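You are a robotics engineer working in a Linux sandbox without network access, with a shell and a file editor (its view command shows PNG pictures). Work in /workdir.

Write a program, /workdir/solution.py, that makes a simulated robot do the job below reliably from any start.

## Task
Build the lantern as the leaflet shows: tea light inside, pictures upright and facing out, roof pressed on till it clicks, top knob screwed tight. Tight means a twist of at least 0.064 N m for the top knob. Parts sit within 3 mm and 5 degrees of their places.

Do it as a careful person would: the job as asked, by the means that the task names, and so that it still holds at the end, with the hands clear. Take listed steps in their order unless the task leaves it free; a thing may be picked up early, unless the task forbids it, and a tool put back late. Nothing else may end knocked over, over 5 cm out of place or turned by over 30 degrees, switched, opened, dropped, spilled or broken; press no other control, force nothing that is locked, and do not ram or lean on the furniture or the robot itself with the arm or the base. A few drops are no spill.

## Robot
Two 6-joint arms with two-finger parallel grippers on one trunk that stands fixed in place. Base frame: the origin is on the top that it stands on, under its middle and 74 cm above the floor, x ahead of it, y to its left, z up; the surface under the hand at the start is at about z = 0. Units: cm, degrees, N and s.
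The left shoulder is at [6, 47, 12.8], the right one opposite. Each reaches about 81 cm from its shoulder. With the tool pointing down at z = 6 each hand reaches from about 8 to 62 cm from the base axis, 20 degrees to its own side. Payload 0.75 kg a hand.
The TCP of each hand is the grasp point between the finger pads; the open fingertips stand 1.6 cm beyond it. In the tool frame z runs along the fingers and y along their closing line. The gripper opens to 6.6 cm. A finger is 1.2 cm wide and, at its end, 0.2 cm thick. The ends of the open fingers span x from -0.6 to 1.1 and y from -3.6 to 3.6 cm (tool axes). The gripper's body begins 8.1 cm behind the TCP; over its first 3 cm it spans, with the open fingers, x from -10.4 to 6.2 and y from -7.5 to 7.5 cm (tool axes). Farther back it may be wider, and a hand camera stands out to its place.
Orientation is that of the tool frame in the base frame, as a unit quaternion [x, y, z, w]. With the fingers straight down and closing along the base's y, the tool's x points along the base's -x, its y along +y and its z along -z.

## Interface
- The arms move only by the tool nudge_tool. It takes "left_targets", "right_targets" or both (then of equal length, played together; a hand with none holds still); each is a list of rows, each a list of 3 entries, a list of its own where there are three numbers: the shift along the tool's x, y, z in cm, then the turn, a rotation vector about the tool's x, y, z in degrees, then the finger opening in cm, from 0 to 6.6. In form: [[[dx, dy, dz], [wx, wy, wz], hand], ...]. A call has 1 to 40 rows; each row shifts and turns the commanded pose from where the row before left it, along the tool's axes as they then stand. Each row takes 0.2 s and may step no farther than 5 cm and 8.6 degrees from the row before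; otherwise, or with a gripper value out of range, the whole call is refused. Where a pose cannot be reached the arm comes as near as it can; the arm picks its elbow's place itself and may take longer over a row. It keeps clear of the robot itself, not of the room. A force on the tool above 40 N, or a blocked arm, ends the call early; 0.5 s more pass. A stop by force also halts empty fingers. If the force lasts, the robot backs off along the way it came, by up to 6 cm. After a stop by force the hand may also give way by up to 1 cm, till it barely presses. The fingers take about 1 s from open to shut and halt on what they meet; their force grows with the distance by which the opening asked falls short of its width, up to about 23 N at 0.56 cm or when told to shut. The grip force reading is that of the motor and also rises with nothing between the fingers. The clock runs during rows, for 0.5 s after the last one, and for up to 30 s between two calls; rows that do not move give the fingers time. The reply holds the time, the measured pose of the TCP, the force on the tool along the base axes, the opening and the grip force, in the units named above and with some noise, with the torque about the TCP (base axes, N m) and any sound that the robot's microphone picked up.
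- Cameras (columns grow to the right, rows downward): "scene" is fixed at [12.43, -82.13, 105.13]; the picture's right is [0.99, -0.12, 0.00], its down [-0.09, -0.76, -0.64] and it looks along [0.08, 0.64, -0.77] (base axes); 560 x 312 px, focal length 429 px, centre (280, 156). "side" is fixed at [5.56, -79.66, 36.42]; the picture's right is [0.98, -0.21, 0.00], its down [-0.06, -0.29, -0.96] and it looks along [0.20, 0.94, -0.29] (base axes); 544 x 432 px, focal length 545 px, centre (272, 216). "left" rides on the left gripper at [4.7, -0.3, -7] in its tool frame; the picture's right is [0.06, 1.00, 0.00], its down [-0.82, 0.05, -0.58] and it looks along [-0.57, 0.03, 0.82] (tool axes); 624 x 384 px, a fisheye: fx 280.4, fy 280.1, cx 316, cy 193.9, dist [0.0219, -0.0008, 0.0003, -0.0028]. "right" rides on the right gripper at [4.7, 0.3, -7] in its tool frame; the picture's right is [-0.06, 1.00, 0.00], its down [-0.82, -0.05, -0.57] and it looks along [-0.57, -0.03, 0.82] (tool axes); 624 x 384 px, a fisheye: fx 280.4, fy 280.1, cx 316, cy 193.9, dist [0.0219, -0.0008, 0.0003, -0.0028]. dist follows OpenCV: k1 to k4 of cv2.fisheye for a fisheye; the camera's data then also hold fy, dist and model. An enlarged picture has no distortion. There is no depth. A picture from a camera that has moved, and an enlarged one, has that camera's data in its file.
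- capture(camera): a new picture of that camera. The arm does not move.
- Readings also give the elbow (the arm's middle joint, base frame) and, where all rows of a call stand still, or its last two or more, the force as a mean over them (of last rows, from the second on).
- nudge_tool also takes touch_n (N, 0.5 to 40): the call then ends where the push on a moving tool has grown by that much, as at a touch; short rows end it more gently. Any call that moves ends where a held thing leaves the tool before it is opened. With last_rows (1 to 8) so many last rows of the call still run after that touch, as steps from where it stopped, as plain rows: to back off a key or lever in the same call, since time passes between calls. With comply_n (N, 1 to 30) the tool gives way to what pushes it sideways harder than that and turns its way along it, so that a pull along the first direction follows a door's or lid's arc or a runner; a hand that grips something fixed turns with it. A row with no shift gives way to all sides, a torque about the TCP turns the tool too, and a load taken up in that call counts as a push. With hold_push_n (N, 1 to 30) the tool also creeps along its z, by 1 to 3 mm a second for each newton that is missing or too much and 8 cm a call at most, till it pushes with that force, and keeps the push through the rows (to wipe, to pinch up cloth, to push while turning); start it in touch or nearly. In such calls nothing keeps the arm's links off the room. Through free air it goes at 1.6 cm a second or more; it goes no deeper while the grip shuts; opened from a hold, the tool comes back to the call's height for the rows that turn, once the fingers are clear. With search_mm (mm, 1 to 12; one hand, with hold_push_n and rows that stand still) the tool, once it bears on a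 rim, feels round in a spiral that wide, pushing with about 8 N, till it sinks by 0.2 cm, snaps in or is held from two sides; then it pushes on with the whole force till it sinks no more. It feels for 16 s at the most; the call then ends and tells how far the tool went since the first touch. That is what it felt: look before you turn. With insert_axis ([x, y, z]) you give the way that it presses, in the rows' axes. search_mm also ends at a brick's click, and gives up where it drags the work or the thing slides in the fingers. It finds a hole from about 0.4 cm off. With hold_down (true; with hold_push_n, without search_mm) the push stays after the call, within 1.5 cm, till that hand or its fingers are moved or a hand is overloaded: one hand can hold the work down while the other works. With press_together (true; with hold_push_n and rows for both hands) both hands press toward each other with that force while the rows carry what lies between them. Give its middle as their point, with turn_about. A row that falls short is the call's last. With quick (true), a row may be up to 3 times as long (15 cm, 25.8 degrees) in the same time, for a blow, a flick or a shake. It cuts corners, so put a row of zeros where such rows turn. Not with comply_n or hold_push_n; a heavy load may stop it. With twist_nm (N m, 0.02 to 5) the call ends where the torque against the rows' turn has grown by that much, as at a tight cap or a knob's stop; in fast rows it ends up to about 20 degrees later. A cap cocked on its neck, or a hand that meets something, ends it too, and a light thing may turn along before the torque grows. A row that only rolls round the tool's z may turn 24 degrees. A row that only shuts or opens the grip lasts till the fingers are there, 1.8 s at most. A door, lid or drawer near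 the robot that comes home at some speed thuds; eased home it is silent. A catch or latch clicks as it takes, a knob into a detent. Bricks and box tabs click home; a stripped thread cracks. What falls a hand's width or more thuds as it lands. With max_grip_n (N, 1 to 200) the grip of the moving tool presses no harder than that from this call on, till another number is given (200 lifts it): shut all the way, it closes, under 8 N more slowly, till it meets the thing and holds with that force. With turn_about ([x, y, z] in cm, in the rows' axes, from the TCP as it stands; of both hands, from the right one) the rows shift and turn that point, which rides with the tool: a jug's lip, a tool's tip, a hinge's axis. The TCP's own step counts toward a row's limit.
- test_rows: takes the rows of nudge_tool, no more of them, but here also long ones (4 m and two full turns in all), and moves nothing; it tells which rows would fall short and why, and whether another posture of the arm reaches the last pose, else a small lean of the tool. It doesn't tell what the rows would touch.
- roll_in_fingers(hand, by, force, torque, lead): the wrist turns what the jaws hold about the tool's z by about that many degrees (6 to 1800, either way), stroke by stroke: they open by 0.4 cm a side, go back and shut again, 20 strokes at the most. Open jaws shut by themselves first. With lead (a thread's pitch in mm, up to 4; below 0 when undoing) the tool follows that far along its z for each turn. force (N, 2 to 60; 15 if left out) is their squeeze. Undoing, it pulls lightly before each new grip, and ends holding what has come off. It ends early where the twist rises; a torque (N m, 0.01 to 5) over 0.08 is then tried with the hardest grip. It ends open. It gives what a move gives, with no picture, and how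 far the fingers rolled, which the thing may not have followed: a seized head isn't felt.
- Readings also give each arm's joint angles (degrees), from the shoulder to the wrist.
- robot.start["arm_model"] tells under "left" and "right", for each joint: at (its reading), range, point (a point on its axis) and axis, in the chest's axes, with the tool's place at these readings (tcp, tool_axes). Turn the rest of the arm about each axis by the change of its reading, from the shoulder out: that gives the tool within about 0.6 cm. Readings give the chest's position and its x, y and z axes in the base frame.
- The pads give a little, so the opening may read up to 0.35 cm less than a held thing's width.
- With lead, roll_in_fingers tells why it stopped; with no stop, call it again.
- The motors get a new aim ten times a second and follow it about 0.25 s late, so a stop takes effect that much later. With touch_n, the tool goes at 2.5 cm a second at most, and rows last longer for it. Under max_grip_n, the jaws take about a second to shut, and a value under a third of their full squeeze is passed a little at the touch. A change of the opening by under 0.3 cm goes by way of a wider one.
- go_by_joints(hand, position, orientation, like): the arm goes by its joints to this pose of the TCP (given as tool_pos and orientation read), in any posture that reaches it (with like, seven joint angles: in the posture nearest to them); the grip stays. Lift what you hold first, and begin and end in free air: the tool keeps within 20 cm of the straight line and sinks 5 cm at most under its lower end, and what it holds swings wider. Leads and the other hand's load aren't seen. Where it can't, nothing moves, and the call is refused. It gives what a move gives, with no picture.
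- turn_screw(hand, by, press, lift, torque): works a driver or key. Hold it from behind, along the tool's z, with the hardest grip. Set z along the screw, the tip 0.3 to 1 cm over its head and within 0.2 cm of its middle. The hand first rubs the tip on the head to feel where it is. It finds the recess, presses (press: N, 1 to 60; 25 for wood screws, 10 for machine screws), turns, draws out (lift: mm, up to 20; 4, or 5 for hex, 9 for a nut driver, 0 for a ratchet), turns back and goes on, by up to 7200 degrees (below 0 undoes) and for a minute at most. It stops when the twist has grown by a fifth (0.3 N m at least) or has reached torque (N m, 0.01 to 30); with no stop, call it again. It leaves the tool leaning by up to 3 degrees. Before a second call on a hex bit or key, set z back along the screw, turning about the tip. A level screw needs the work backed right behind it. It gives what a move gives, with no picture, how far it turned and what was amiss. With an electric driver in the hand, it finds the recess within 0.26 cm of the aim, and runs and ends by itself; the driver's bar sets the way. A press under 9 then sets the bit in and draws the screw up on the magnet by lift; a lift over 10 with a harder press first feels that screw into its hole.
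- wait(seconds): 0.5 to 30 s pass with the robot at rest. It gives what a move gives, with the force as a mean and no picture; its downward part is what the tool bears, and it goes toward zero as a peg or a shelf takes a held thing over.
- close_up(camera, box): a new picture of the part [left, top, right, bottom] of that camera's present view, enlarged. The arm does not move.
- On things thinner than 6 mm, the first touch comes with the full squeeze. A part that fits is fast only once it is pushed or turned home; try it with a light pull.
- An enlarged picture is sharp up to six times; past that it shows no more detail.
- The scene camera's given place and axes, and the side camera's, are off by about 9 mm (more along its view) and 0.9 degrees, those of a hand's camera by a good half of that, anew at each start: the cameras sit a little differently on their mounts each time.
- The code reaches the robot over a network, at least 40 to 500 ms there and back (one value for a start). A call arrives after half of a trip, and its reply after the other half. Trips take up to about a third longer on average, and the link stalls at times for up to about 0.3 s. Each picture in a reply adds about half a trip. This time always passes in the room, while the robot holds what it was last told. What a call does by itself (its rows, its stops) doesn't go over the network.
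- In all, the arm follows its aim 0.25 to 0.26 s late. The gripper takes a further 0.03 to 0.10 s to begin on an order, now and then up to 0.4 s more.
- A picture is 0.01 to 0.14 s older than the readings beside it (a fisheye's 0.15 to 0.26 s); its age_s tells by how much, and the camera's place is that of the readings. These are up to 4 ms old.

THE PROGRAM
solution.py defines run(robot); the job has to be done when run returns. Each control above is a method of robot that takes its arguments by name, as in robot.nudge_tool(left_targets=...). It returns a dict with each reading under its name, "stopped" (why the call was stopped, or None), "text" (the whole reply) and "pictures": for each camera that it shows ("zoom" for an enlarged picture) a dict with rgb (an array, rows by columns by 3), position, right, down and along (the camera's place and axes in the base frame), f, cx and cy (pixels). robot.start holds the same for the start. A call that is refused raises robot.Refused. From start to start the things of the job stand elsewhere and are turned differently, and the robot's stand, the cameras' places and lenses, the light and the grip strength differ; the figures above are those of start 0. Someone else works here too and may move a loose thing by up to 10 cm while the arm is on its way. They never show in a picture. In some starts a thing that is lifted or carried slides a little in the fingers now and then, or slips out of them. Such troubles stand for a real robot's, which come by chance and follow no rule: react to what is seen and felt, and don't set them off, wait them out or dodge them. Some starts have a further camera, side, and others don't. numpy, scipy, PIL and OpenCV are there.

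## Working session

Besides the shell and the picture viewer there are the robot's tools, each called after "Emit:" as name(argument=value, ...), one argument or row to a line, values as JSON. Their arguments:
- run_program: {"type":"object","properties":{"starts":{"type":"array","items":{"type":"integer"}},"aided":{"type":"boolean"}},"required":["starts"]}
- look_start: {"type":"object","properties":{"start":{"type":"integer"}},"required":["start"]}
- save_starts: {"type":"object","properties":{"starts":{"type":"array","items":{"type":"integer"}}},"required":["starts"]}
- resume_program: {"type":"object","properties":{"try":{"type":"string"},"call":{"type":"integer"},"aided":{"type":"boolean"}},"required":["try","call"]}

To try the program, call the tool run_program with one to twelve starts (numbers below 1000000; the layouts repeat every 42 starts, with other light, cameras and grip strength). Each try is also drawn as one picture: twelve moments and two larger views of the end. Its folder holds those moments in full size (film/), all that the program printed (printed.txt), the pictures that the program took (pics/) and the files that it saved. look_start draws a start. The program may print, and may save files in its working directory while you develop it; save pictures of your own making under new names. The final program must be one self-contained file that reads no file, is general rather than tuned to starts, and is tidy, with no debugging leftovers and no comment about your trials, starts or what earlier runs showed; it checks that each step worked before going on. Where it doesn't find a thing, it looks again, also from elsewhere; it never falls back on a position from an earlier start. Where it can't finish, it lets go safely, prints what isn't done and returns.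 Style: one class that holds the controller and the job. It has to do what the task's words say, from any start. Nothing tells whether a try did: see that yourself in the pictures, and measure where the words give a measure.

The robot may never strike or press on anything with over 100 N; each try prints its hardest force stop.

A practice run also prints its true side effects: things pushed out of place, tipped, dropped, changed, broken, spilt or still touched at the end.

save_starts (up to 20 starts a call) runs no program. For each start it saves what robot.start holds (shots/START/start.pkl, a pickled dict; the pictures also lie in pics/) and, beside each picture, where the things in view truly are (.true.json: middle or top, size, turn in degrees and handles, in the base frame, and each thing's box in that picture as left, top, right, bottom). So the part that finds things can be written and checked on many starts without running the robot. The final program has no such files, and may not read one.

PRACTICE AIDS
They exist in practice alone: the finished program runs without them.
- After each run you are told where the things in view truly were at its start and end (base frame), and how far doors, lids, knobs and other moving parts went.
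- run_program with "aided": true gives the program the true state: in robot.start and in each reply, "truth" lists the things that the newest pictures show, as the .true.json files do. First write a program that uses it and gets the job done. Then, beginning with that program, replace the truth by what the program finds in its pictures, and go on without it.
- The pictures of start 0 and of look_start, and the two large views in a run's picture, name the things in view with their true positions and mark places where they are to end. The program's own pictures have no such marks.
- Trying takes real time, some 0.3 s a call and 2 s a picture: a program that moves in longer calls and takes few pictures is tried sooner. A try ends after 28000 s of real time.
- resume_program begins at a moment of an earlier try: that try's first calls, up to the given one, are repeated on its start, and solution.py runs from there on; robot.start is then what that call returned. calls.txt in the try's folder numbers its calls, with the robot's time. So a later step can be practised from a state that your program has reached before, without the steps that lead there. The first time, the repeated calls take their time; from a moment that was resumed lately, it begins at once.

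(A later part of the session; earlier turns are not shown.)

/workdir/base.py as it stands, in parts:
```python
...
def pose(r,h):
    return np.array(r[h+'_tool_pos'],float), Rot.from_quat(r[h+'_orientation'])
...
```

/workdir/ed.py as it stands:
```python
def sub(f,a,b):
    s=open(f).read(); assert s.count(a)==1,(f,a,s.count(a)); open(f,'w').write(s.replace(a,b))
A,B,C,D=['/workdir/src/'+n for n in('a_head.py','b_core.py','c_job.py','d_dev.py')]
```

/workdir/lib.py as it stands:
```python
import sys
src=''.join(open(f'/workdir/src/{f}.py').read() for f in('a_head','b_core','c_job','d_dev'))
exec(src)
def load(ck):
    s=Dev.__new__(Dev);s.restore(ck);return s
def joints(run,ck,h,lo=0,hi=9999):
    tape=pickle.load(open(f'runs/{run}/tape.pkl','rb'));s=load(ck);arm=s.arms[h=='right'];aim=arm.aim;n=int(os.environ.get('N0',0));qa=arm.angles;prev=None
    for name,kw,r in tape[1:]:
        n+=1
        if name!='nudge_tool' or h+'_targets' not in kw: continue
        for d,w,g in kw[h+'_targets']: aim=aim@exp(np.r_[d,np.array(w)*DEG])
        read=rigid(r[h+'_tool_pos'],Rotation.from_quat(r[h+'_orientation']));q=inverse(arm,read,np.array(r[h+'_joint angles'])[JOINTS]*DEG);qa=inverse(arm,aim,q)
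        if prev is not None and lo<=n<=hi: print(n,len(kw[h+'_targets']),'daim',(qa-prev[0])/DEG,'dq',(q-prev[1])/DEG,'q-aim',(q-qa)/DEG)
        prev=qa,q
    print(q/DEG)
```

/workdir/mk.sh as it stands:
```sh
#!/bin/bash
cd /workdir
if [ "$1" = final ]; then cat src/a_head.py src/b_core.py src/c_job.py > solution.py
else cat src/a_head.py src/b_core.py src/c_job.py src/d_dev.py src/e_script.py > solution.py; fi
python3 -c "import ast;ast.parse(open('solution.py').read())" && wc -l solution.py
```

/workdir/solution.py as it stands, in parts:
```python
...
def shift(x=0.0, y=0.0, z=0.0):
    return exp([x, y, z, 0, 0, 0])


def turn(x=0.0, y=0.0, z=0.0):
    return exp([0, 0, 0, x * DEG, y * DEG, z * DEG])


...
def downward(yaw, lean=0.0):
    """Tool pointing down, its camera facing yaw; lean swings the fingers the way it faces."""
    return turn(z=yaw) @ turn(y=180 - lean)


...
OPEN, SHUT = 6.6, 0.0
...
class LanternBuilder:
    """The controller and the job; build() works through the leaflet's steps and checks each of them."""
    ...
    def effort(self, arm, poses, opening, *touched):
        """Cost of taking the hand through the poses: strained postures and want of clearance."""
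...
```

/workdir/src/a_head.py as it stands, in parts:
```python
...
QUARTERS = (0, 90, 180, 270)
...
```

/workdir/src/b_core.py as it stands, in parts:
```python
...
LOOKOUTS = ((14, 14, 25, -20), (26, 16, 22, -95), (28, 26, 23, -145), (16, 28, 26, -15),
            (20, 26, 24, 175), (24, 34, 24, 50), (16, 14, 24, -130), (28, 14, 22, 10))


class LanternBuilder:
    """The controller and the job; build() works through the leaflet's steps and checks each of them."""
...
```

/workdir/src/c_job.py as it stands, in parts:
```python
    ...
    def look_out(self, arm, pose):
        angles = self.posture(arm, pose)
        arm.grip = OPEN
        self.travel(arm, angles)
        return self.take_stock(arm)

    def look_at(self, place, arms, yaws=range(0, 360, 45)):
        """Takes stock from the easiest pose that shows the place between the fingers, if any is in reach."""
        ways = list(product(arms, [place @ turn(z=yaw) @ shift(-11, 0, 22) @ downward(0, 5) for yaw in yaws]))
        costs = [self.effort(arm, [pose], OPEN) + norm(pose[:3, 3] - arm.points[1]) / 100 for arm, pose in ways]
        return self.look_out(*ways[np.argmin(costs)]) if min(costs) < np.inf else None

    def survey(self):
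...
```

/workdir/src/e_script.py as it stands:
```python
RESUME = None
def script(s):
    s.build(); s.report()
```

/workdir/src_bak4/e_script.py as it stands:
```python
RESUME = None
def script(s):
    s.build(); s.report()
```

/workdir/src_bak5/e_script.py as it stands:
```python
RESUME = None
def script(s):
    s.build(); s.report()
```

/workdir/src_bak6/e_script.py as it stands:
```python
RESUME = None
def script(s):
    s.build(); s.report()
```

Emit:
run_program(
  starts=[40,41,56,57,58,59,60,61,62,63,64,65],
  aided=false,
)

```text
start 40: the program ran to its end; ended at 960 s after 654 calls; force stops 0; side effects: none; picture: runs/036_start40/film.png
truly, at the start (base frame, cm): electric tea light middle [8.7, -27.0, 2.0], turned -80.0 degrees; picture panel middle [19.5, 20.0, 4.4], turned -90.0 degrees; picture panel middle [19.5, 10.0, 4.4], turned -90.0 degrees; picture panel middle [19.5, -20.0, 4.4], turned -90.0 degrees; picture panel middle [19.5, -30.0, 4.4], turned -90.0 degrees; lantern roof middle [8.8, 30.0, 2.8], turned -119.0 degrees; top knob middle [21.8, -41.3, 1.7], turned 63.0 degrees; filament spool middle [51.5, 49.0, 3.3], turned 36.0 degrees; stock carton middle [51.5, -59.0, 5.5], turned -85.0 degrees
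truly, at the end (base frame, cm): electric tea light middle [14.5, -5.1, 3.8], turned -81.0 degrees; picture panel middle [10.7, -4.9, 5.8], turned -91.0 degrees; picture panel middle [14.5, -1.2, 5.8], turned 179.0 degrees; picture panel middle [14.4, -8.8, 5.8], turned -1.0 degrees; picture panel middle [18.3, -5.0, 5.8], turned 89.0 degrees; lantern roof middle [14.5, -5.0, 11.9], turned 90.0 degrees; top knob middle [14.5, -5.0, 15.4], turned -100.0 degrees; filament spool middle [51.5, 49.0, 3.3], turned 36.0 degrees; stock carton middle [51.5, -59.0, 5.5], turned -85.0 degrees; lantern frame middle [14.5, -5.0, 5.1], turned -91.0 degrees; leaflet middle [44.3, -5.2, 13.3], turned -109.0 degrees
The lantern is built.

start 41: the program ran to its end; ended at 523 s after 205 calls; force stops 0; side effects: none; picture: runs/036_start41/film.png
truly, at the start (base frame, cm): electric tea light middle [13.2, 11.9, 2.0], turned 34.0 degrees; picture panel middle [29.5, 40.0, 4.4], turned -90.0 degrees; picture panel middle [29.5, 30.0, 4.4], turned -90.0 degrees; picture panel middle [29.5, 0.0, 4.4], turned -90.0 degrees; picture panel middle [29.5, -10.0, 4.4], turned -90.0 degrees; lantern roof middle [32.4, 54.6, 2.8], turned 134.0 degrees; top knob middle [45.0, -7.6, 1.7], turned 51.0 degrees; lantern frame middle [24.5, 15.0, 5.1], turned -90.0 degrees; leaflet middle [44.9, 22.9, 13.3], turned -91.0 degrees
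truly, at the end (base frame, cm): electric tea light middle [13.2, 11.9, 2.0], turned 34.0 degrees; picture panel middle [29.5, 40.0, 4.4], turned -90.0 degrees; picture panel middle [29.5, 30.0, 4.4], turned -90.0 degrees; picture panel middle [29.5, 0.0, 4.4], turned -90.0 degrees; picture panel middle [29.5, -10.0, 4.4], turned -90.0 degrees; lantern roof middle [32.4, 54.6, 2.8], turned 134.0 degrees; top knob middle [45.0, -7.6, 1.7], turned 51.0 degrees; leaflet middle [44.9, 22.9, 13.3], turned -91.0 degrees; lantern frame middle [24.5, 15.0, 5.1], turned -90.0 degrees; stock carton middle [61.5, -39.0, 5.5], turned -85.0 degrees
Setback: the right hand does not see the frame where it should be
Setback: the right hand does not see the frame where it should be
Setback: the right hand does not see the frame where it should be
Setback: the right hand does not see the frame where it should be
Setback: the right hand does not see the frame where it should be
Setback: the right hand does not see the frame where it should be
Setback: the right hand does not see the frame where it should be
Setback: the right hand does not see the frame where it should be
Not done: survey, tea light, panel, panel, panel, panel, roof, top knob, tightening

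start 56: the program ran to its end; ended at 1174 s after 747 calls; force stops 0; side effects: none; picture: runs/036_start56/film.png
truly, at the start (base frame, cm): electric tea light middle [44.8, 20.7, 2.0], turned 35.0 degrees; picture panel middle [29.5, 30.0, 4.4], turned -90.0 degrees; picture panel middle [29.5, 20.0, 4.4], turned -90.0 degrees; picture panel middle [29.5, -10.0, 4.4], turned -90.0 degrees; picture panel middle [29.5, -20.0, 4.4], turned -90.0 degrees; lantern roof middle [14.9, 31.5, 2.8], turned -102.0 degrees; top knob middle [21.3, -8.2, 1.7], turned -65.0 degrees; leaflet middle [53.9, -8.9, 13.3], turned -99.0 degrees; lantern frame middle [24.5, 5.0, 5.1], turned -90.0 degrees
truly, at the end (base frame, cm): electric tea light middle [24.5, 5.0, 3.8], turned 35.0 degrees; picture panel middle [24.6, 8.8, 5.8], turned 180.0 degrees; picture panel middle [28.3, 4.9, 5.8], turned 90.0 degrees; picture panel middle [24.5, 1.2, 5.8], turned 0.0 degrees; picture panel middle [20.8, 5.0, 5.8], turned -90.0 degrees; lantern roof middle [24.5, 5.0, 11.9], turned 0.0 degrees; top knob middle [24.5, 5.0, 15.4], turned -27.0 degrees; lantern frame middle [24.5, 5.0, 5.1], turned -90.0 degrees; stock carton middle [61.5, -49.0, 5.5], turned -85.0 degrees
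The lantern is built.

start 57: the program ran to its end; ended at 966 s after 680 calls; force stops 0; side effects: none; picture: runs/036_start57/film.png
truly, at the start (base frame, cm): electric tea light middle [12.4, -2.4, 2.0], turned 140.0 degrees; picture panel middle [29.5, 30.0, 4.4], turned -90.0 degrees; picture panel middle [29.5, 20.0, 4.4], turned -90.0 degrees; picture panel middle [29.5, -10.0, 4.4], turned -90.0 degrees; picture panel middle [29.5, -20.0, 4.4], turned -90.0 degrees; lantern roof middle [16.6, 32.3, 2.8], turned 116.0 degrees; top knob middle [12.5, 7.5, 1.7], turned -150.0 degrees; lantern frame middle [24.5, 5.0, 5.1], turned -90.0 degrees; leaflet middle [55.3, 2.5, 13.3], turned -76.0 degrees
truly, at the end (base frame, cm): electric tea light middle [24.5, 5.1, 3.8], turned 139.0 degrees; picture panel middle [24.5, 8.8, 5.8], turned 179.0 degrees; picture panel middle [28.3, 4.9, 5.8], turned 89.0 degrees; picture panel middle [24.4, 1.2, 5.8], turned -1.0 degrees; picture panel middle [20.7, 5.1, 5.8], turned -91.0 degrees; lantern roof middle [24.5, 5.0, 11.9], turned 179.0 degrees; top knob middle [24.5, 5.0, 15.4], turned -141.0 degrees; lantern frame middle [24.5, 5.0, 5.1], turned -91.0 degrees
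The lantern is built.

start 58: the program ran to its end; ended at 914 s after 648 calls; force stops 0; side effects: none; picture: runs/036_start58/film.png
truly, at the start (base frame, cm): electric tea light middle [13.2, -6.0, 2.0], turned -13.0 degrees; picture panel middle [29.5, 35.0, 4.4], turned -90.0 degrees; picture panel middle [29.5, 25.0, 4.4], turned -90.0 degrees; picture panel middle [29.5, -5.0, 4.4], turned -90.0 degrees; picture panel middle [29.5, -15.0, 4.4], turned -90.0 degrees; lantern roof middle [13.1, 26.1, 2.8], turned 62.0 degrees; top knob middle [22.2, -6.0, 1.7], turned -118.0 degrees; lantern frame middle [24.5, 10.0, 5.1], turned -90.0 degrees; leaflet middle [55.2, 20.3, 13.3], turned -76.0 degrees
truly, at the end (base frame, cm): electric tea light middle [24.5, 10.1, 3.8], turned -13.0 degrees; picture panel middle [24.6, 13.8, 5.8], turned 179.0 degrees; picture panel middle [28.3, 10.0, 5.8], turned 89.0 degrees; picture panel middle [24.5, 6.2, 5.8], turned -1.0 degrees; picture panel middle [20.7, 10.0, 5.8], turned -91.0 degrees; lantern roof middle [24.5, 10.0, 11.9], turned 89.0 degrees; top knob middle [24.5, 10.0, 15.4], turned -178.0 degrees; lantern frame middle [24.5, 10.0, 5.1], turned -91.0 degrees; leaflet middle [55.2, 20.3, 13.3], turned -76.0 degrees; stock carton middle [61.5, -44.0, 5.5], turned -85.0 degrees
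The lantern is built.

start 59: the program ran to its end; ended at 450 s after 206 calls; force stops 0; side effects: none; picture: runs/036_start59/film.png
truly, at the start (base frame, cm): electric tea light middle [22.2, 42.2, 2.0], turned 10.0 degrees; picture panel middle [29.5, 40.0, 4.4], turned -90.0 degrees; picture panel middle [29.5, 30.0, 4.4], turned -90.0 degrees; picture panel middle [29.5, 0.0, 4.4], turned -90.0 degrees; picture panel middle [29.5, -10.0, 4.4], turned -90.0 degrees; lantern roof middle [17.4, 28.8, 2.8], turned -148.0 degrees; top knob middle [35.5, 6.9, 1.7], turned -90.0 degrees; stock carton middle [61.5, -39.0, 5.5], turned -85.0 degrees; lantern frame middle [24.5, 15.0, 5.1], turned -90.0 degrees
truly, at the end (base frame, cm): electric tea light middle [22.2, 42.2, 2.0], turned 10.0 degrees; picture panel middle [29.5, 40.0, 4.4], turned -90.0 degrees; picture panel middle [29.5, 30.0, 4.4], turned -90.0 degrees; picture panel middle [29.5, 0.0, 4.4], turned -90.0 degrees; picture panel middle [29.5, -10.0, 4.4], turned -90.0 degrees; lantern roof middle [17.4, 28.8, 2.8], turned -148.0 degrees; top knob middle [35.5, 6.9, 1.7], turned -90.0 degrees; lantern frame middle [24.5, 15.0, 5.1], turned -90.0 degrees; stock carton middle [61.5, -39.0, 5.5], turned -85.0 degrees
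Setback: the right hand does not see the frame where it should be
Setback: the right hand does not see the frame where it should be
Setback: the right hand does not see the frame where it should be
Setback: the right hand does not see the frame where it should be
Setback: the right hand does not see the frame where it should be
Setback: the right hand does not see the frame where it should be
Setback: the right hand does not see the frame where it should be
Setback: the right hand does not see the frame where it should be
Not done: survey, tea light, panel, panel, panel, panel, roof, top knob, tightening

start 60: the program ran to its end; ended at 975 s after 699 calls; force stops 0; side effects: none; picture: runs/036_start60/film.png
truly, at the start (base frame, cm): electric tea light middle [33.6, 29.9, 2.0], turned 67.0 degrees; picture panel middle [24.5, 40.0, 4.4], turned -90.0 degrees; picture panel middle [24.5, 30.0, 4.4], turned -90.0 degrees; picture panel middle [24.5, 0.0, 4.4], turned -90.0 degrees; picture panel middle [24.5, -10.0, 4.4], turned -90.0 degrees; lantern roof middle [-1.9, 25.2, 2.8], turned 23.0 degrees; top knob middle [33.0, -9.4, 1.7], turned 38.0 degrees; stock carton middle [56.5, -39.0, 5.5], turned -85.0 degrees; leaflet middle [49.1, 14.4, 13.3], turned -88.0 degrees; lantern frame middle [19.5, 15.0, 5.1], turned -90.0 degrees
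truly, at the end (base frame, cm): electric tea light middle [19.5, 15.0, 3.8], turned 65.0 degrees; picture panel middle [19.6, 18.7, 5.8], turned 180.0 degrees; picture panel middle [23.4, 14.9, 5.8], turned 90.0 degrees; picture panel middle [19.6, 11.2, 5.8], turned 0.0 degrees; picture panel middle [15.8, 14.9, 5.8], turned -90.0 degrees; lantern roof middle [19.6, 14.9, 11.9], turned 0.0 degrees; top knob middle [19.6, 14.9, 15.4], turned 107.0 degrees; lantern frame middle [19.6, 14.9, 5.1], turned -90.0 degrees; leaflet middle [49.1, 14.4, 13.3], turned -88.0 degrees; stock carton middle [56.5, -39.0, 5.5], turned -85.0 degrees
The lantern is built.

start 61: the program ran to its end; ended at 969 s after 646 calls; force stops 0; side effects: none; picture: runs/036_start61/film.png
truly, at the start (base frame, cm): electric tea light middle [8.0, 18.5, 2.0], turned -149.0 degrees; picture panel middle [24.5, 35.0, 4.4], turned -90.0 degrees; picture panel middle [24.5, 25.0, 4.4], turned -90.0 degrees; picture panel middle [24.5, -5.0, 4.4], turned -90.0 degrees; picture panel middle [24.5, -15.0, 4.4], turned -90.0 degrees; lantern roof middle [27.3, 47.8, 2.8], turned 150.0 degrees; top knob middle [31.3, 15.1, 1.7], turned 178.0 degrees; stock carton middle [56.5, -44.0, 5.5], turned -85.0 degrees; lantern frame middle [19.5, 10.0, 5.1], turned -90.0 degrees; leaflet middle [49.4, -1.0, 13.3], turned -77.0 degrees
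truly, at the end (base frame, cm): electric tea light middle [19.5, 10.0, 3.8], turned -149.0 degrees; picture panel middle [19.6, 13.8, 5.8], turned -180.0 degrees; picture panel middle [23.3, 10.0, 5.8], turned 90.0 degrees; picture panel middle [19.6, 6.1, 5.8], turned 0.0 degrees; picture panel middle [15.7, 9.9, 5.8], turned -90.0 degrees; lantern roof middle [19.6, 9.9, 11.9], turned 180.0 degrees; top knob middle [19.6, 9.9, 15.4], turned 99.0 degrees; lantern frame middle [19.6, 9.9, 5.1], turned -90.0 degrees; stock carton middle [56.5, -44.0, 5.5], turned -85.0 degrees
The lantern is built.

start 62: the program ran to its end; ended at 993 s after 693 calls; force stops 0; side effects: none; picture: runs/036_start62/film.png
truly, at the start (base frame, cm): electric tea light middle [36.1, 22.2, 2.0], turned 150.0 degrees; picture panel middle [29.5, 35.0, 4.4], turned -90.0 degrees; picture panel middle [29.5, 25.0, 4.4], turned -90.0 degrees; picture panel middle [29.5, -5.0, 4.4], turned -90.0 degrees; picture panel middle [29.5, -15.0, 4.4], turned -90.0 degrees; lantern roof middle [22.4, 48.8, 2.8], turned 173.0 degrees; top knob middle [10.6, -14.0, 1.7], turned -76.0 degrees; leaflet middle [53.2, 4.1, 13.3], turned -85.0 degrees; lantern frame middle [24.5, 10.0, 5.1], turned -90.0 degrees; filament spool middle [61.5, 64.0, 3.3], turned 36.0 degrees
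truly, at the end (base frame, cm): electric tea light middle [24.5, 10.1, 3.8], turned 101.0 degrees; picture panel middle [24.5, 6.2, 5.8], turned -1.0 degrees; picture panel middle [28.3, 9.9, 5.8], turned 89.0 degrees; picture panel middle [24.5, 13.8, 5.8], turned 179.0 degrees; picture panel middle [20.7, 10.1, 5.8], turned -91.0 degrees; lantern roof middle [24.5, 10.0, 11.9], turned 179.0 degrees; top knob middle [24.5, 10.0, 15.4], turned -10.0 degrees; lantern frame middle [24.5, 10.0, 5.1], turned -91.0 degrees; stock carton middle [61.5, -44.0, 5.5], turned -85.0 degrees
Setback: the roof is not where it was
The lantern is built.

start 63: the program ran to its end; ended at 1097 s after 657 calls; force stops 0; side effects: none; picture: runs/036_start63/film.png
truly, at the start (base frame, cm): electric tea light middle [21.3, 31.7, 2.0], turned -68.0 degrees; picture panel middle [29.5, 30.0, 4.4], turned -90.0 degrees; picture panel middle [29.5, 20.0, 4.4], turned -90.0 degrees; picture panel middle [29.5, -10.0, 4.4], turned -90.0 degrees; picture panel middle [29.5, -20.0, 4.4], turned -90.0 degrees; lantern roof middle [21.9, 18.5, 2.8], turned -80.0 degrees; top knob middle [10.5, 7.3, 1.7], turned -160.0 degrees; stock carton middle [61.5, -49.0, 5.5], turned -85.0 degrees; lantern frame middle [24.5, 5.0, 5.1], turned -90.0 degrees; leaflet middle [55.4, 0.9, 13.3], turned -102.0 degrees
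truly, at the end (base frame, cm): electric tea light middle [24.5, 5.0, 3.8], turned -67.0 degrees; picture panel middle [24.6, 8.8, 5.8], turned 179.0 degrees; picture panel middle [28.3, 4.9, 5.8], turned 89.0 degrees; picture panel middle [24.5, 1.2, 5.8], turned -1.0 degrees; picture panel middle [20.7, 5.0, 5.8], turned -91.0 degrees; lantern roof middle [24.5, 5.0, 11.9], turned -91.0 degrees; top knob middle [24.5, 5.0, 15.4], turned -148.0 degrees; lantern frame middle [24.5, 5.0, 5.1], turned -91.0 degrees
The lantern is built.

start 64: the program ran to its end; ended at 1035 s after 682 calls; force stops 0; side effects: none; picture: runs/036_start64/film.png
truly, at the start (base frame, cm): electric tea light middle [41.0, 25.0, 2.0], turned -56.0 degrees; picture panel middle [29.5, 30.0, 4.4], turned -90.0 degrees; picture panel middle [29.5, 20.0, 4.4], turned -90.0 degrees; picture panel middle [29.5, -10.0, 4.4], turned -90.0 degrees; picture panel middle [29.5, -20.0, 4.4], turned -90.0 degrees; lantern roof middle [2.5, 23.3, 2.8], turned -26.0 degrees; top knob middle [35.3, -7.0, 1.7], turned -176.0 degrees; lantern frame middle [24.5, 5.0, 5.1], turned -90.0 degrees; leaflet middle [56.6, -1.9, 13.3], turned -104.0 degrees
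truly, at the end (base frame, cm): electric tea light middle [24.6, 5.0, 3.8], turned -55.0 degrees; picture panel middle [24.6, 8.8, 5.8], turned 180.0 degrees; picture panel middle [28.3, 5.0, 5.8], turned 90.0 degrees; picture panel middle [24.5, 1.2, 5.8], turned 0.0 degrees; picture panel middle [20.8, 5.0, 5.8], turned -90.0 degrees; lantern roof middle [24.5, 5.0, 11.9], turned 0.0 degrees; top knob middle [24.5, 5.0, 15.4], turned -104.0 degrees; lantern frame middle [24.5, 5.0, 5.1], turned -90.0 degrees
The lantern is built.

start 65: the program ran to its end; ended at 953 s after 658 calls; force stops 0; side effects: none; picture: runs/036_start65/film.png
truly, at the start (base frame, cm): electric tea light middle [26.4, -7.3, 2.0], turned 65.0 degrees; picture panel middle [19.5, 20.0, 4.4], turned -90.0 degrees; picture panel middle [19.5, 10.0, 4.4], turned -90.0 degrees; picture panel middle [19.5, -20.0, 4.4], turned -90.0 degrees; picture panel middle [19.5, -30.0, 4.4], turned -90.0 degrees; lantern roof middle [-4.9, 30.2, 2.8], turned 169.0 degrees; top knob middle [26.0, -21.1, 1.7], turned -34.0 degrees; filament spool middle [51.5, 49.0, 3.3], turned 36.0 degrees; stock carton middle [51.5, -59.0, 5.5], turned -85.0 degrees
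truly, at the end (base frame, cm): electric tea light middle [14.5, -5.1, 3.8], turned 64.0 degrees; picture panel middle [10.7, -5.0, 5.8], turned -91.0 degrees; picture panel middle [14.5, -1.2, 5.8], turned 179.0 degrees; picture panel middle [14.4, -8.8, 5.8], turned -1.0 degrees; picture panel middle [18.3, -5.0, 5.8], turned 89.0 degrees; lantern roof middle [14.5, -5.0, 11.9], turned 89.0 degrees; top knob middle [14.5, -5.0, 15.4], turned -177.0 degrees; filament spool middle [51.5, 49.0, 3.3], turned 36.0 degrees; stock carton middle [51.5, -59.0, 5.5], turned -85.0 degrees; lantern frame middle [14.5, -5.0, 5.1], turned -91.0 degrees; leaflet middle [45.1, 3.4, 13.3], turned -81.0 degrees
The lantern is built.
```

```bash
cd /workdir; head -40 runs/036_start41/calls.txt | cut -c1-130; cat t_plan.py | head -40; python3 - <<'E'
import json,glob,collections
c=collections.defaultdict(list)
for s in range(40):
    for f in glob.glob(f'shots/{s}/pics/*.true.json'):
        d=json.load(open(f)); d=d if isinstance(d,list) else d.get('things',d)
        p=[t for t in d if 'panel' in t['name']]
        fr=[t for t in d if 'frame' in t['name']]
        if fr: c[tuple(round(v,1) for v in fr[0]['centre'][:2])].append(s); break
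for k in sorted(c): print(k,c[k])
E
ls runs | sed 's/_start/ /' | awk '$1>=28{printf "%s ",$2}'
```

```text
1 3.5 s nudge_tool
2 3.8 s capture
3 4.9 s close_up
4 10.3 s nudge_tool
5 16.1 s nudge_tool
6 16.5 s capture
7 21.8 s nudge_tool
8 22.1 s capture
9 30.5 s nudge_tool
10 30.8 s capture
11 31.5 s close_up
12 36.1 s nudge_tool
13 36.4 s capture
14 37.0 s close_up
15 37.5 s close_up
16 43.5 s nudge_tool
17 43.8 s capture
18 49.0 s nudge_tool
19 49.4 s capture
20 57.5 s nudge_tool
21 58.1 s capture
22 66.5 s nudge_tool
23 66.8 s capture
24 67.6 s close_up
25 68.2 s capture
26 68.9 s capture
27 72.2 s nudge_tool
28 72.6 s capture
29 78.0 s nudge_tool
30 78.4 s capture
31 86.9 s nudge_tool
32 87.4 s capture
33 88.0 s close_up
34 91.4 s nudge_tool
35 91.7 s capture
36 92.4 s close_up
37 93.0 s close_up
38 98.9 s nudge_tool
39 99.3 s capture
40 104.5 s nudge_tool
from lib import *
import json,glob
class Fake:
    def __init__(s,st): s.start=st
def scene(n):
    st=pickle.load(open(f'shots/{n}/start.pkl','rb')); s=LanternBuilder(Fake(st)); T={}
    for f in sorted(glob.glob(f'shots/{n}/pics/*.true.json')):
        d=json.load(open(f)); d=d if isinstance(d,list) else d.get('things',d)
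        for t in d: T[t['name']]=t
    P=lambda k,dy=0: shift(*T[k]['centre'][:2])@turn(z=T[k]['yaw']+dy)
    if 'lantern frame' not in T: return None
    s.frame.pose=s.nest.pose=P('lantern frame',90)
    for r,y,ps in zip(s.racks,(20,-20),(s.panels[:2],s.panels[2:])):
        r.pose=s.frame.pose@shift(5,y)
        for p,d in zip(ps,(-5,5)): p.pose=r.pose@shift(0,d,.4)@turn(z=180)
    s.roof.pose=P('lantern roof'); s.light.pose=P('electric tea light'); s.knob.pose=P('top knob')
    if 'leaflet' in T: s.leaflet.pose=P('leaflet',90)@shift(-9.5)
    return s
if __name__=='__main__':
  for n in map(int,sys.argv[1:]):
    s=scene(n)
    if s is None: continue
    out=[f'{n} F{s.frame.pose[:2,3]}']; t0=time.time()
    if n==0: print([(a.name,round(s.strain(a,s.posture(a,p)),1)) for a,p in s.lookouts()])
    def grasp(arm,thing,grip):
        lean=np.degrees(np.arcsin(grip[0,2])); out.append(f'{thing.name[-4:]} {arm.name[0]} ln{lean:.0f} take{s.effort(arm,[shift(z=z)@thing.pose@grip for z in (6,0)],thing.width+2.2,thing):.1f}'); thing.in_hand=inv(grip); thing.arm=arm
    def set_down(arm,place): out.append(f'RELAY{place[:2,3]}'); cur.pose=place
    s.grasp=grasp; s.set_down=set_down
    def van(t,rolls=(0,)):
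        arm=t.arm; target=s.frame.pose@t.goal
        poses=[target@shift(z=z)@inv(t.in_hand)@turn(z=r) for r in rolls for z in (s.hover(t,t.goal),t.mouth,0)]
        st=max(s.strain(arm,s.posture(arm,p)) for p in poses); out.append(f'give{st:.1f}')
        if st<np.inf:
            w=s.other(arm); a=s.vantage(w,apply(target,np.array([0,0,t.mouth])),poses,target[:3,0] if t.model is PANEL else None)
            out.append('NOVAN' if a is None else f'v{norm((forward(w,a)[0]@w.mount-target@shift(z=t.mouth))[:3,3]):.0f}')
        t.seat=t.goal; t.pose=target; out.append('|')
    for cur,z,leans in((s.light,FLOOR,[0]),(None,0,0),(s.roof,9.2,(0,-10,10,-20,20)),(s.knob,13.7,[0])):
        try:
            if cur is None:
                for i in range(4):
(14.5, 0.0) [6]
(14.5, 5.0) [11]
(19.5, -5.0) [1]
(19.5, 0.0) [5, 10, 12, 13, 29]
(19.5, 5.0) [9, 30, 36]
(19.5, 10.0) [19, 34]
(19.5, 15.0) [18]
(24.5, -5.0) [31, 39]
(24.5, 0.0) [0, 4, 24, 37, 38]
(24.5, 5.0) [2, 3, 7, 8, 14, 15, 21, 22, 25, 26, 28, 33]
(24.5, 10.0) [16, 20, 27]
(24.5, 15.0) [17, 32]
2 18 10 11 12 13 14 15 3 4 6 7 8 9 14 16 19 20 21 22 23 24 25 4 6 7 19 24 26 27 28 29 30 31 32 33 34 35 19 26 30 31 36 37 38 39 19 31 42 43 44 45 46 47 48 49 50 51 52 53 54 55 40 41 56 57 58 59 60 61 62 63 64 65 
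```

```bash
cd /workdir && cat lib.py | head -20; grep -c "does not see the frame" runs/032_start32/solution.py runs/033_start36/solution.py 2>/dev/null; cat > t_reach.py <<'E'
from lib import *
class Fake:
    def __init__(s,st): s.start=st
st=pickle.load(open('shots/17/start.pkl','rb')); s=LanternBuilder(Fake(st))
for fx,fy in ((24.5,15),(24.5,10),(19.5,15),(24.5,20),(29.5,15)):
    s.frame.pose=shift(fx,fy)
    arm=s.arms[1]
    print(fx,fy,[round(s.effort(arm,[s.frame.pose@turn(z=yaw)@shift(-11,0,22)@downward(0,5)],OPEN),1) for yaw in range(0,360,45)])
E
python3 t_reach.py
```

```text
import sys
src=''.join(open(f'/workdir/src/{f}.py').read() for f in('a_head','b_core','c_job','d_dev'))
exec(src)
def load(ck):
    s=Dev.__new__(Dev);s.restore(ck);return s
def joints(run,ck,h,lo=0,hi=9999):
    tape=pickle.load(open(f'runs/{run}/tape.pkl','rb'));s=load(ck);arm=s.arms[h=='right'];aim=arm.aim;n=int(os.environ.get('N0',0));qa=arm.angles;prev=None
    for name,kw,r in tape[1:]:
        n+=1
        if name!='nudge_tool' or h+'_targets' not in kw: continue
        for d,w,g in kw[h+'_targets']: aim=aim@exp(np.r_[d,np.array(w)*DEG])
        read=rigid(r[h+'_tool_pos'],Rotation.from_quat(r[h+'_orientation']));q=inverse(arm,read,np.array(r[h+'_joint angles'])[JOINTS]*DEG);qa=inverse(arm,aim,q)
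        if prev is not None and lo<=n<=hi: print(n,len(kw[h+'_targets']),'daim',(qa-prev[0])/DEG,'dq',(q-prev[1])/DEG,'q-aim',(q-qa)/DEG)
        prev=qa,q
    print(q/DEG)
runs/032_start32/solution.py:0
runs/033_start36/solution.py:1
24.5 15 [inf, inf, inf, inf, inf, inf, inf, inf]
24.5 10 [inf, np.float64(0.1), np.float64(0.0), inf, inf, inf, inf, inf]
19.5 15 [inf, inf, np.float64(1.6), inf, inf, inf, inf, inf]
24.5 20 [inf, inf, inf, inf, inf, inf, inf, inf]
29.5 15 [inf, inf, inf, inf, inf, inf, inf, inf]
```

```bash
cd /workdir && python3 - <<'E'
from ed import *
sub(C, '''        ways = list(product(arms, [place @ turn(z=yaw) @ shift(-11, 0, 22) @ downward(0, 5) for yaw in yaws]))
        costs = [self.effort(arm, [pose], OPEN) + norm(pose[:3, 3] - arm.points[1]) / 100 for arm, pose in ways]
        return self.look_out(*ways[np.argmin(costs)]) if min(costs) < np.inf else None
''', '''        ways = []
        for arm, yaw, (back, lean) in product(arms, yaws, STANDPOINTS):
            pose = place @ turn(z=yaw) @ shift(-back, 0, 22) @ downward(0, lean)
            cost = self.effort(arm, [pose], OPEN) + norm(pose[:3, 3] - arm.points[1]) / 100 + lean / 6
            ways.append((cost, arm, pose))
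        cost, arm, pose = min(ways, key=lambda way: way[0])
        return self.look_out(arm, pose) if cost < np.inf else None
''')
sub(B, '''(16, 14, 24, -130), (28, 14, 22, 10))
''', '''(16, 14, 24, -130), (28, 14, 22, 10))
# How far back from a place and at what lean a hand sees it between its fingers.
STANDPOINTS = ((11, 5), (20, 20), (28, 30))
''')
E
cat > t_reach.py <<'E'
from lib import *
class Fake:
    def __init__(s,st): s.start=st
st=pickle.load(open('shots/17/start.pkl','rb')); s=LanternBuilder(Fake(st))
s.look_out=lambda arm,pose:(arm.name[0],pose[:3,3].round(0).tolist(),round(float(s.effort(arm,[pose],OPEN)),1))
for fx,fy in ((24.5,15),(24.5,10),(19.5,15),(14.5,15),(24.5,20),(29.5,15),(24.5,-5),(14.5,-5),(14.5,5),(24.5,-15)):
    s.frame.pose=shift(fx,fy)
    for r,y,ps in zip(s.racks,(20,-20),(s.panels[:2],s.panels[2:])):
        r.pose=s.frame.pose@shift(5,y)
        for p,d in zip(ps,(-5,5)): p.pose=r.pose@shift(0,d,.4)@turn(z=180)
    print(fx,fy,[s.look_at(s.frame.pose,[arm],yaws) for arm in s.arms for yaws in (QUARTERS, range(45,360,90))])
E
python3 t_reach.py
```

```text
24.5 15 [('l', [25.0, 26.0, 22.0], 0.0), ('l', [17.0, 23.0, 22.0], 0.0), ('r', [24.0, -5.0, 22.0], 0.0), ('r', [10.0, 1.0, 22.0], 0.0)]
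24.5 10 [('l', [25.0, 21.0, 22.0], 0.0), ('l', [17.0, 18.0, 22.0], 0.0), ('r', [24.0, -1.0, 22.0], 0.0), ('r', [17.0, 2.0, 22.0], 0.1)]
19.5 15 [('l', [20.0, 26.0, 22.0], 0.0), ('l', [12.0, 23.0, 22.0], 0.0), ('r', [20.0, 4.0, 22.0], 1.6), ('r', [39.0, -5.0, 22.0], 3.8)]
14.5 15 [('l', [15.0, 26.0, 22.0], 0.0), ('l', [7.0, 23.0, 22.0], 0.0), ('r', [14.0, 4.0, 22.0], 0.6), ('r', [29.0, 1.0, 22.0], 0.9)]
24.5 20 [('l', [25.0, 31.0, 22.0], 0.0), ('l', [17.0, 28.0, 22.0], 0.0), ('r', [24.0, 0.0, 22.0], 0.0), ('r', [10.0, 6.0, 22.0], 0.0)]
29.5 15 [('l', [30.0, 26.0, 22.0], 0.0), ('l', [22.0, 23.0, 22.0], 0.0), ('r', [30.0, -5.0, 22.0], 0.0), ('r', [15.0, 1.0, 22.0], 0.0)]
24.5 -5 [('l', [25.0, 6.0, 22.0], 0.0), ('l', [17.0, 3.0, 22.0], 0.0), ('r', [24.0, -16.0, 22.0], 0.0), ('r', [17.0, -13.0, 22.0], 0.0)]
14.5 -5 [('l', [15.0, 6.0, 22.0], 0.0), ('l', [7.0, 3.0, 22.0], 0.0), ('r', [14.0, -16.0, 22.0], 0.0), ('r', [7.0, -13.0, 22.0], 0.0)]
14.5 5 [('l', [15.0, 16.0, 22.0], 0.0), ('l', [7.0, 13.0, 22.0], 0.0), ('r', [14.0, -6.0, 22.0], 0.0), ('r', [7.0, -3.0, 22.0], 0.0)]
24.5 -15 [('l', [25.0, 5.0, 22.0], 0.0), ('l', [10.0, -1.0, 22.0], 0.0), ('r', [24.0, -26.0, 22.0], 0.0), ('r', [17.0, -23.0, 22.0], 0.0)]
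```

```bash
cd /workdir && ./mk.sh && cat summ.sh && df -h /workdir | tail -1
```

```text
1609 solution.py
#!/bin/bash
for d in "$@"; do echo "=== $d"; grep -E "Setback|heard|tight True|route spare|press_roof|Not done|is built|Error|^calls|^  \[" $d/log.txt | cut -c1-200 | head -${N:-25}; done
/dev/vda        252G  8.2G   73G  11% /
```

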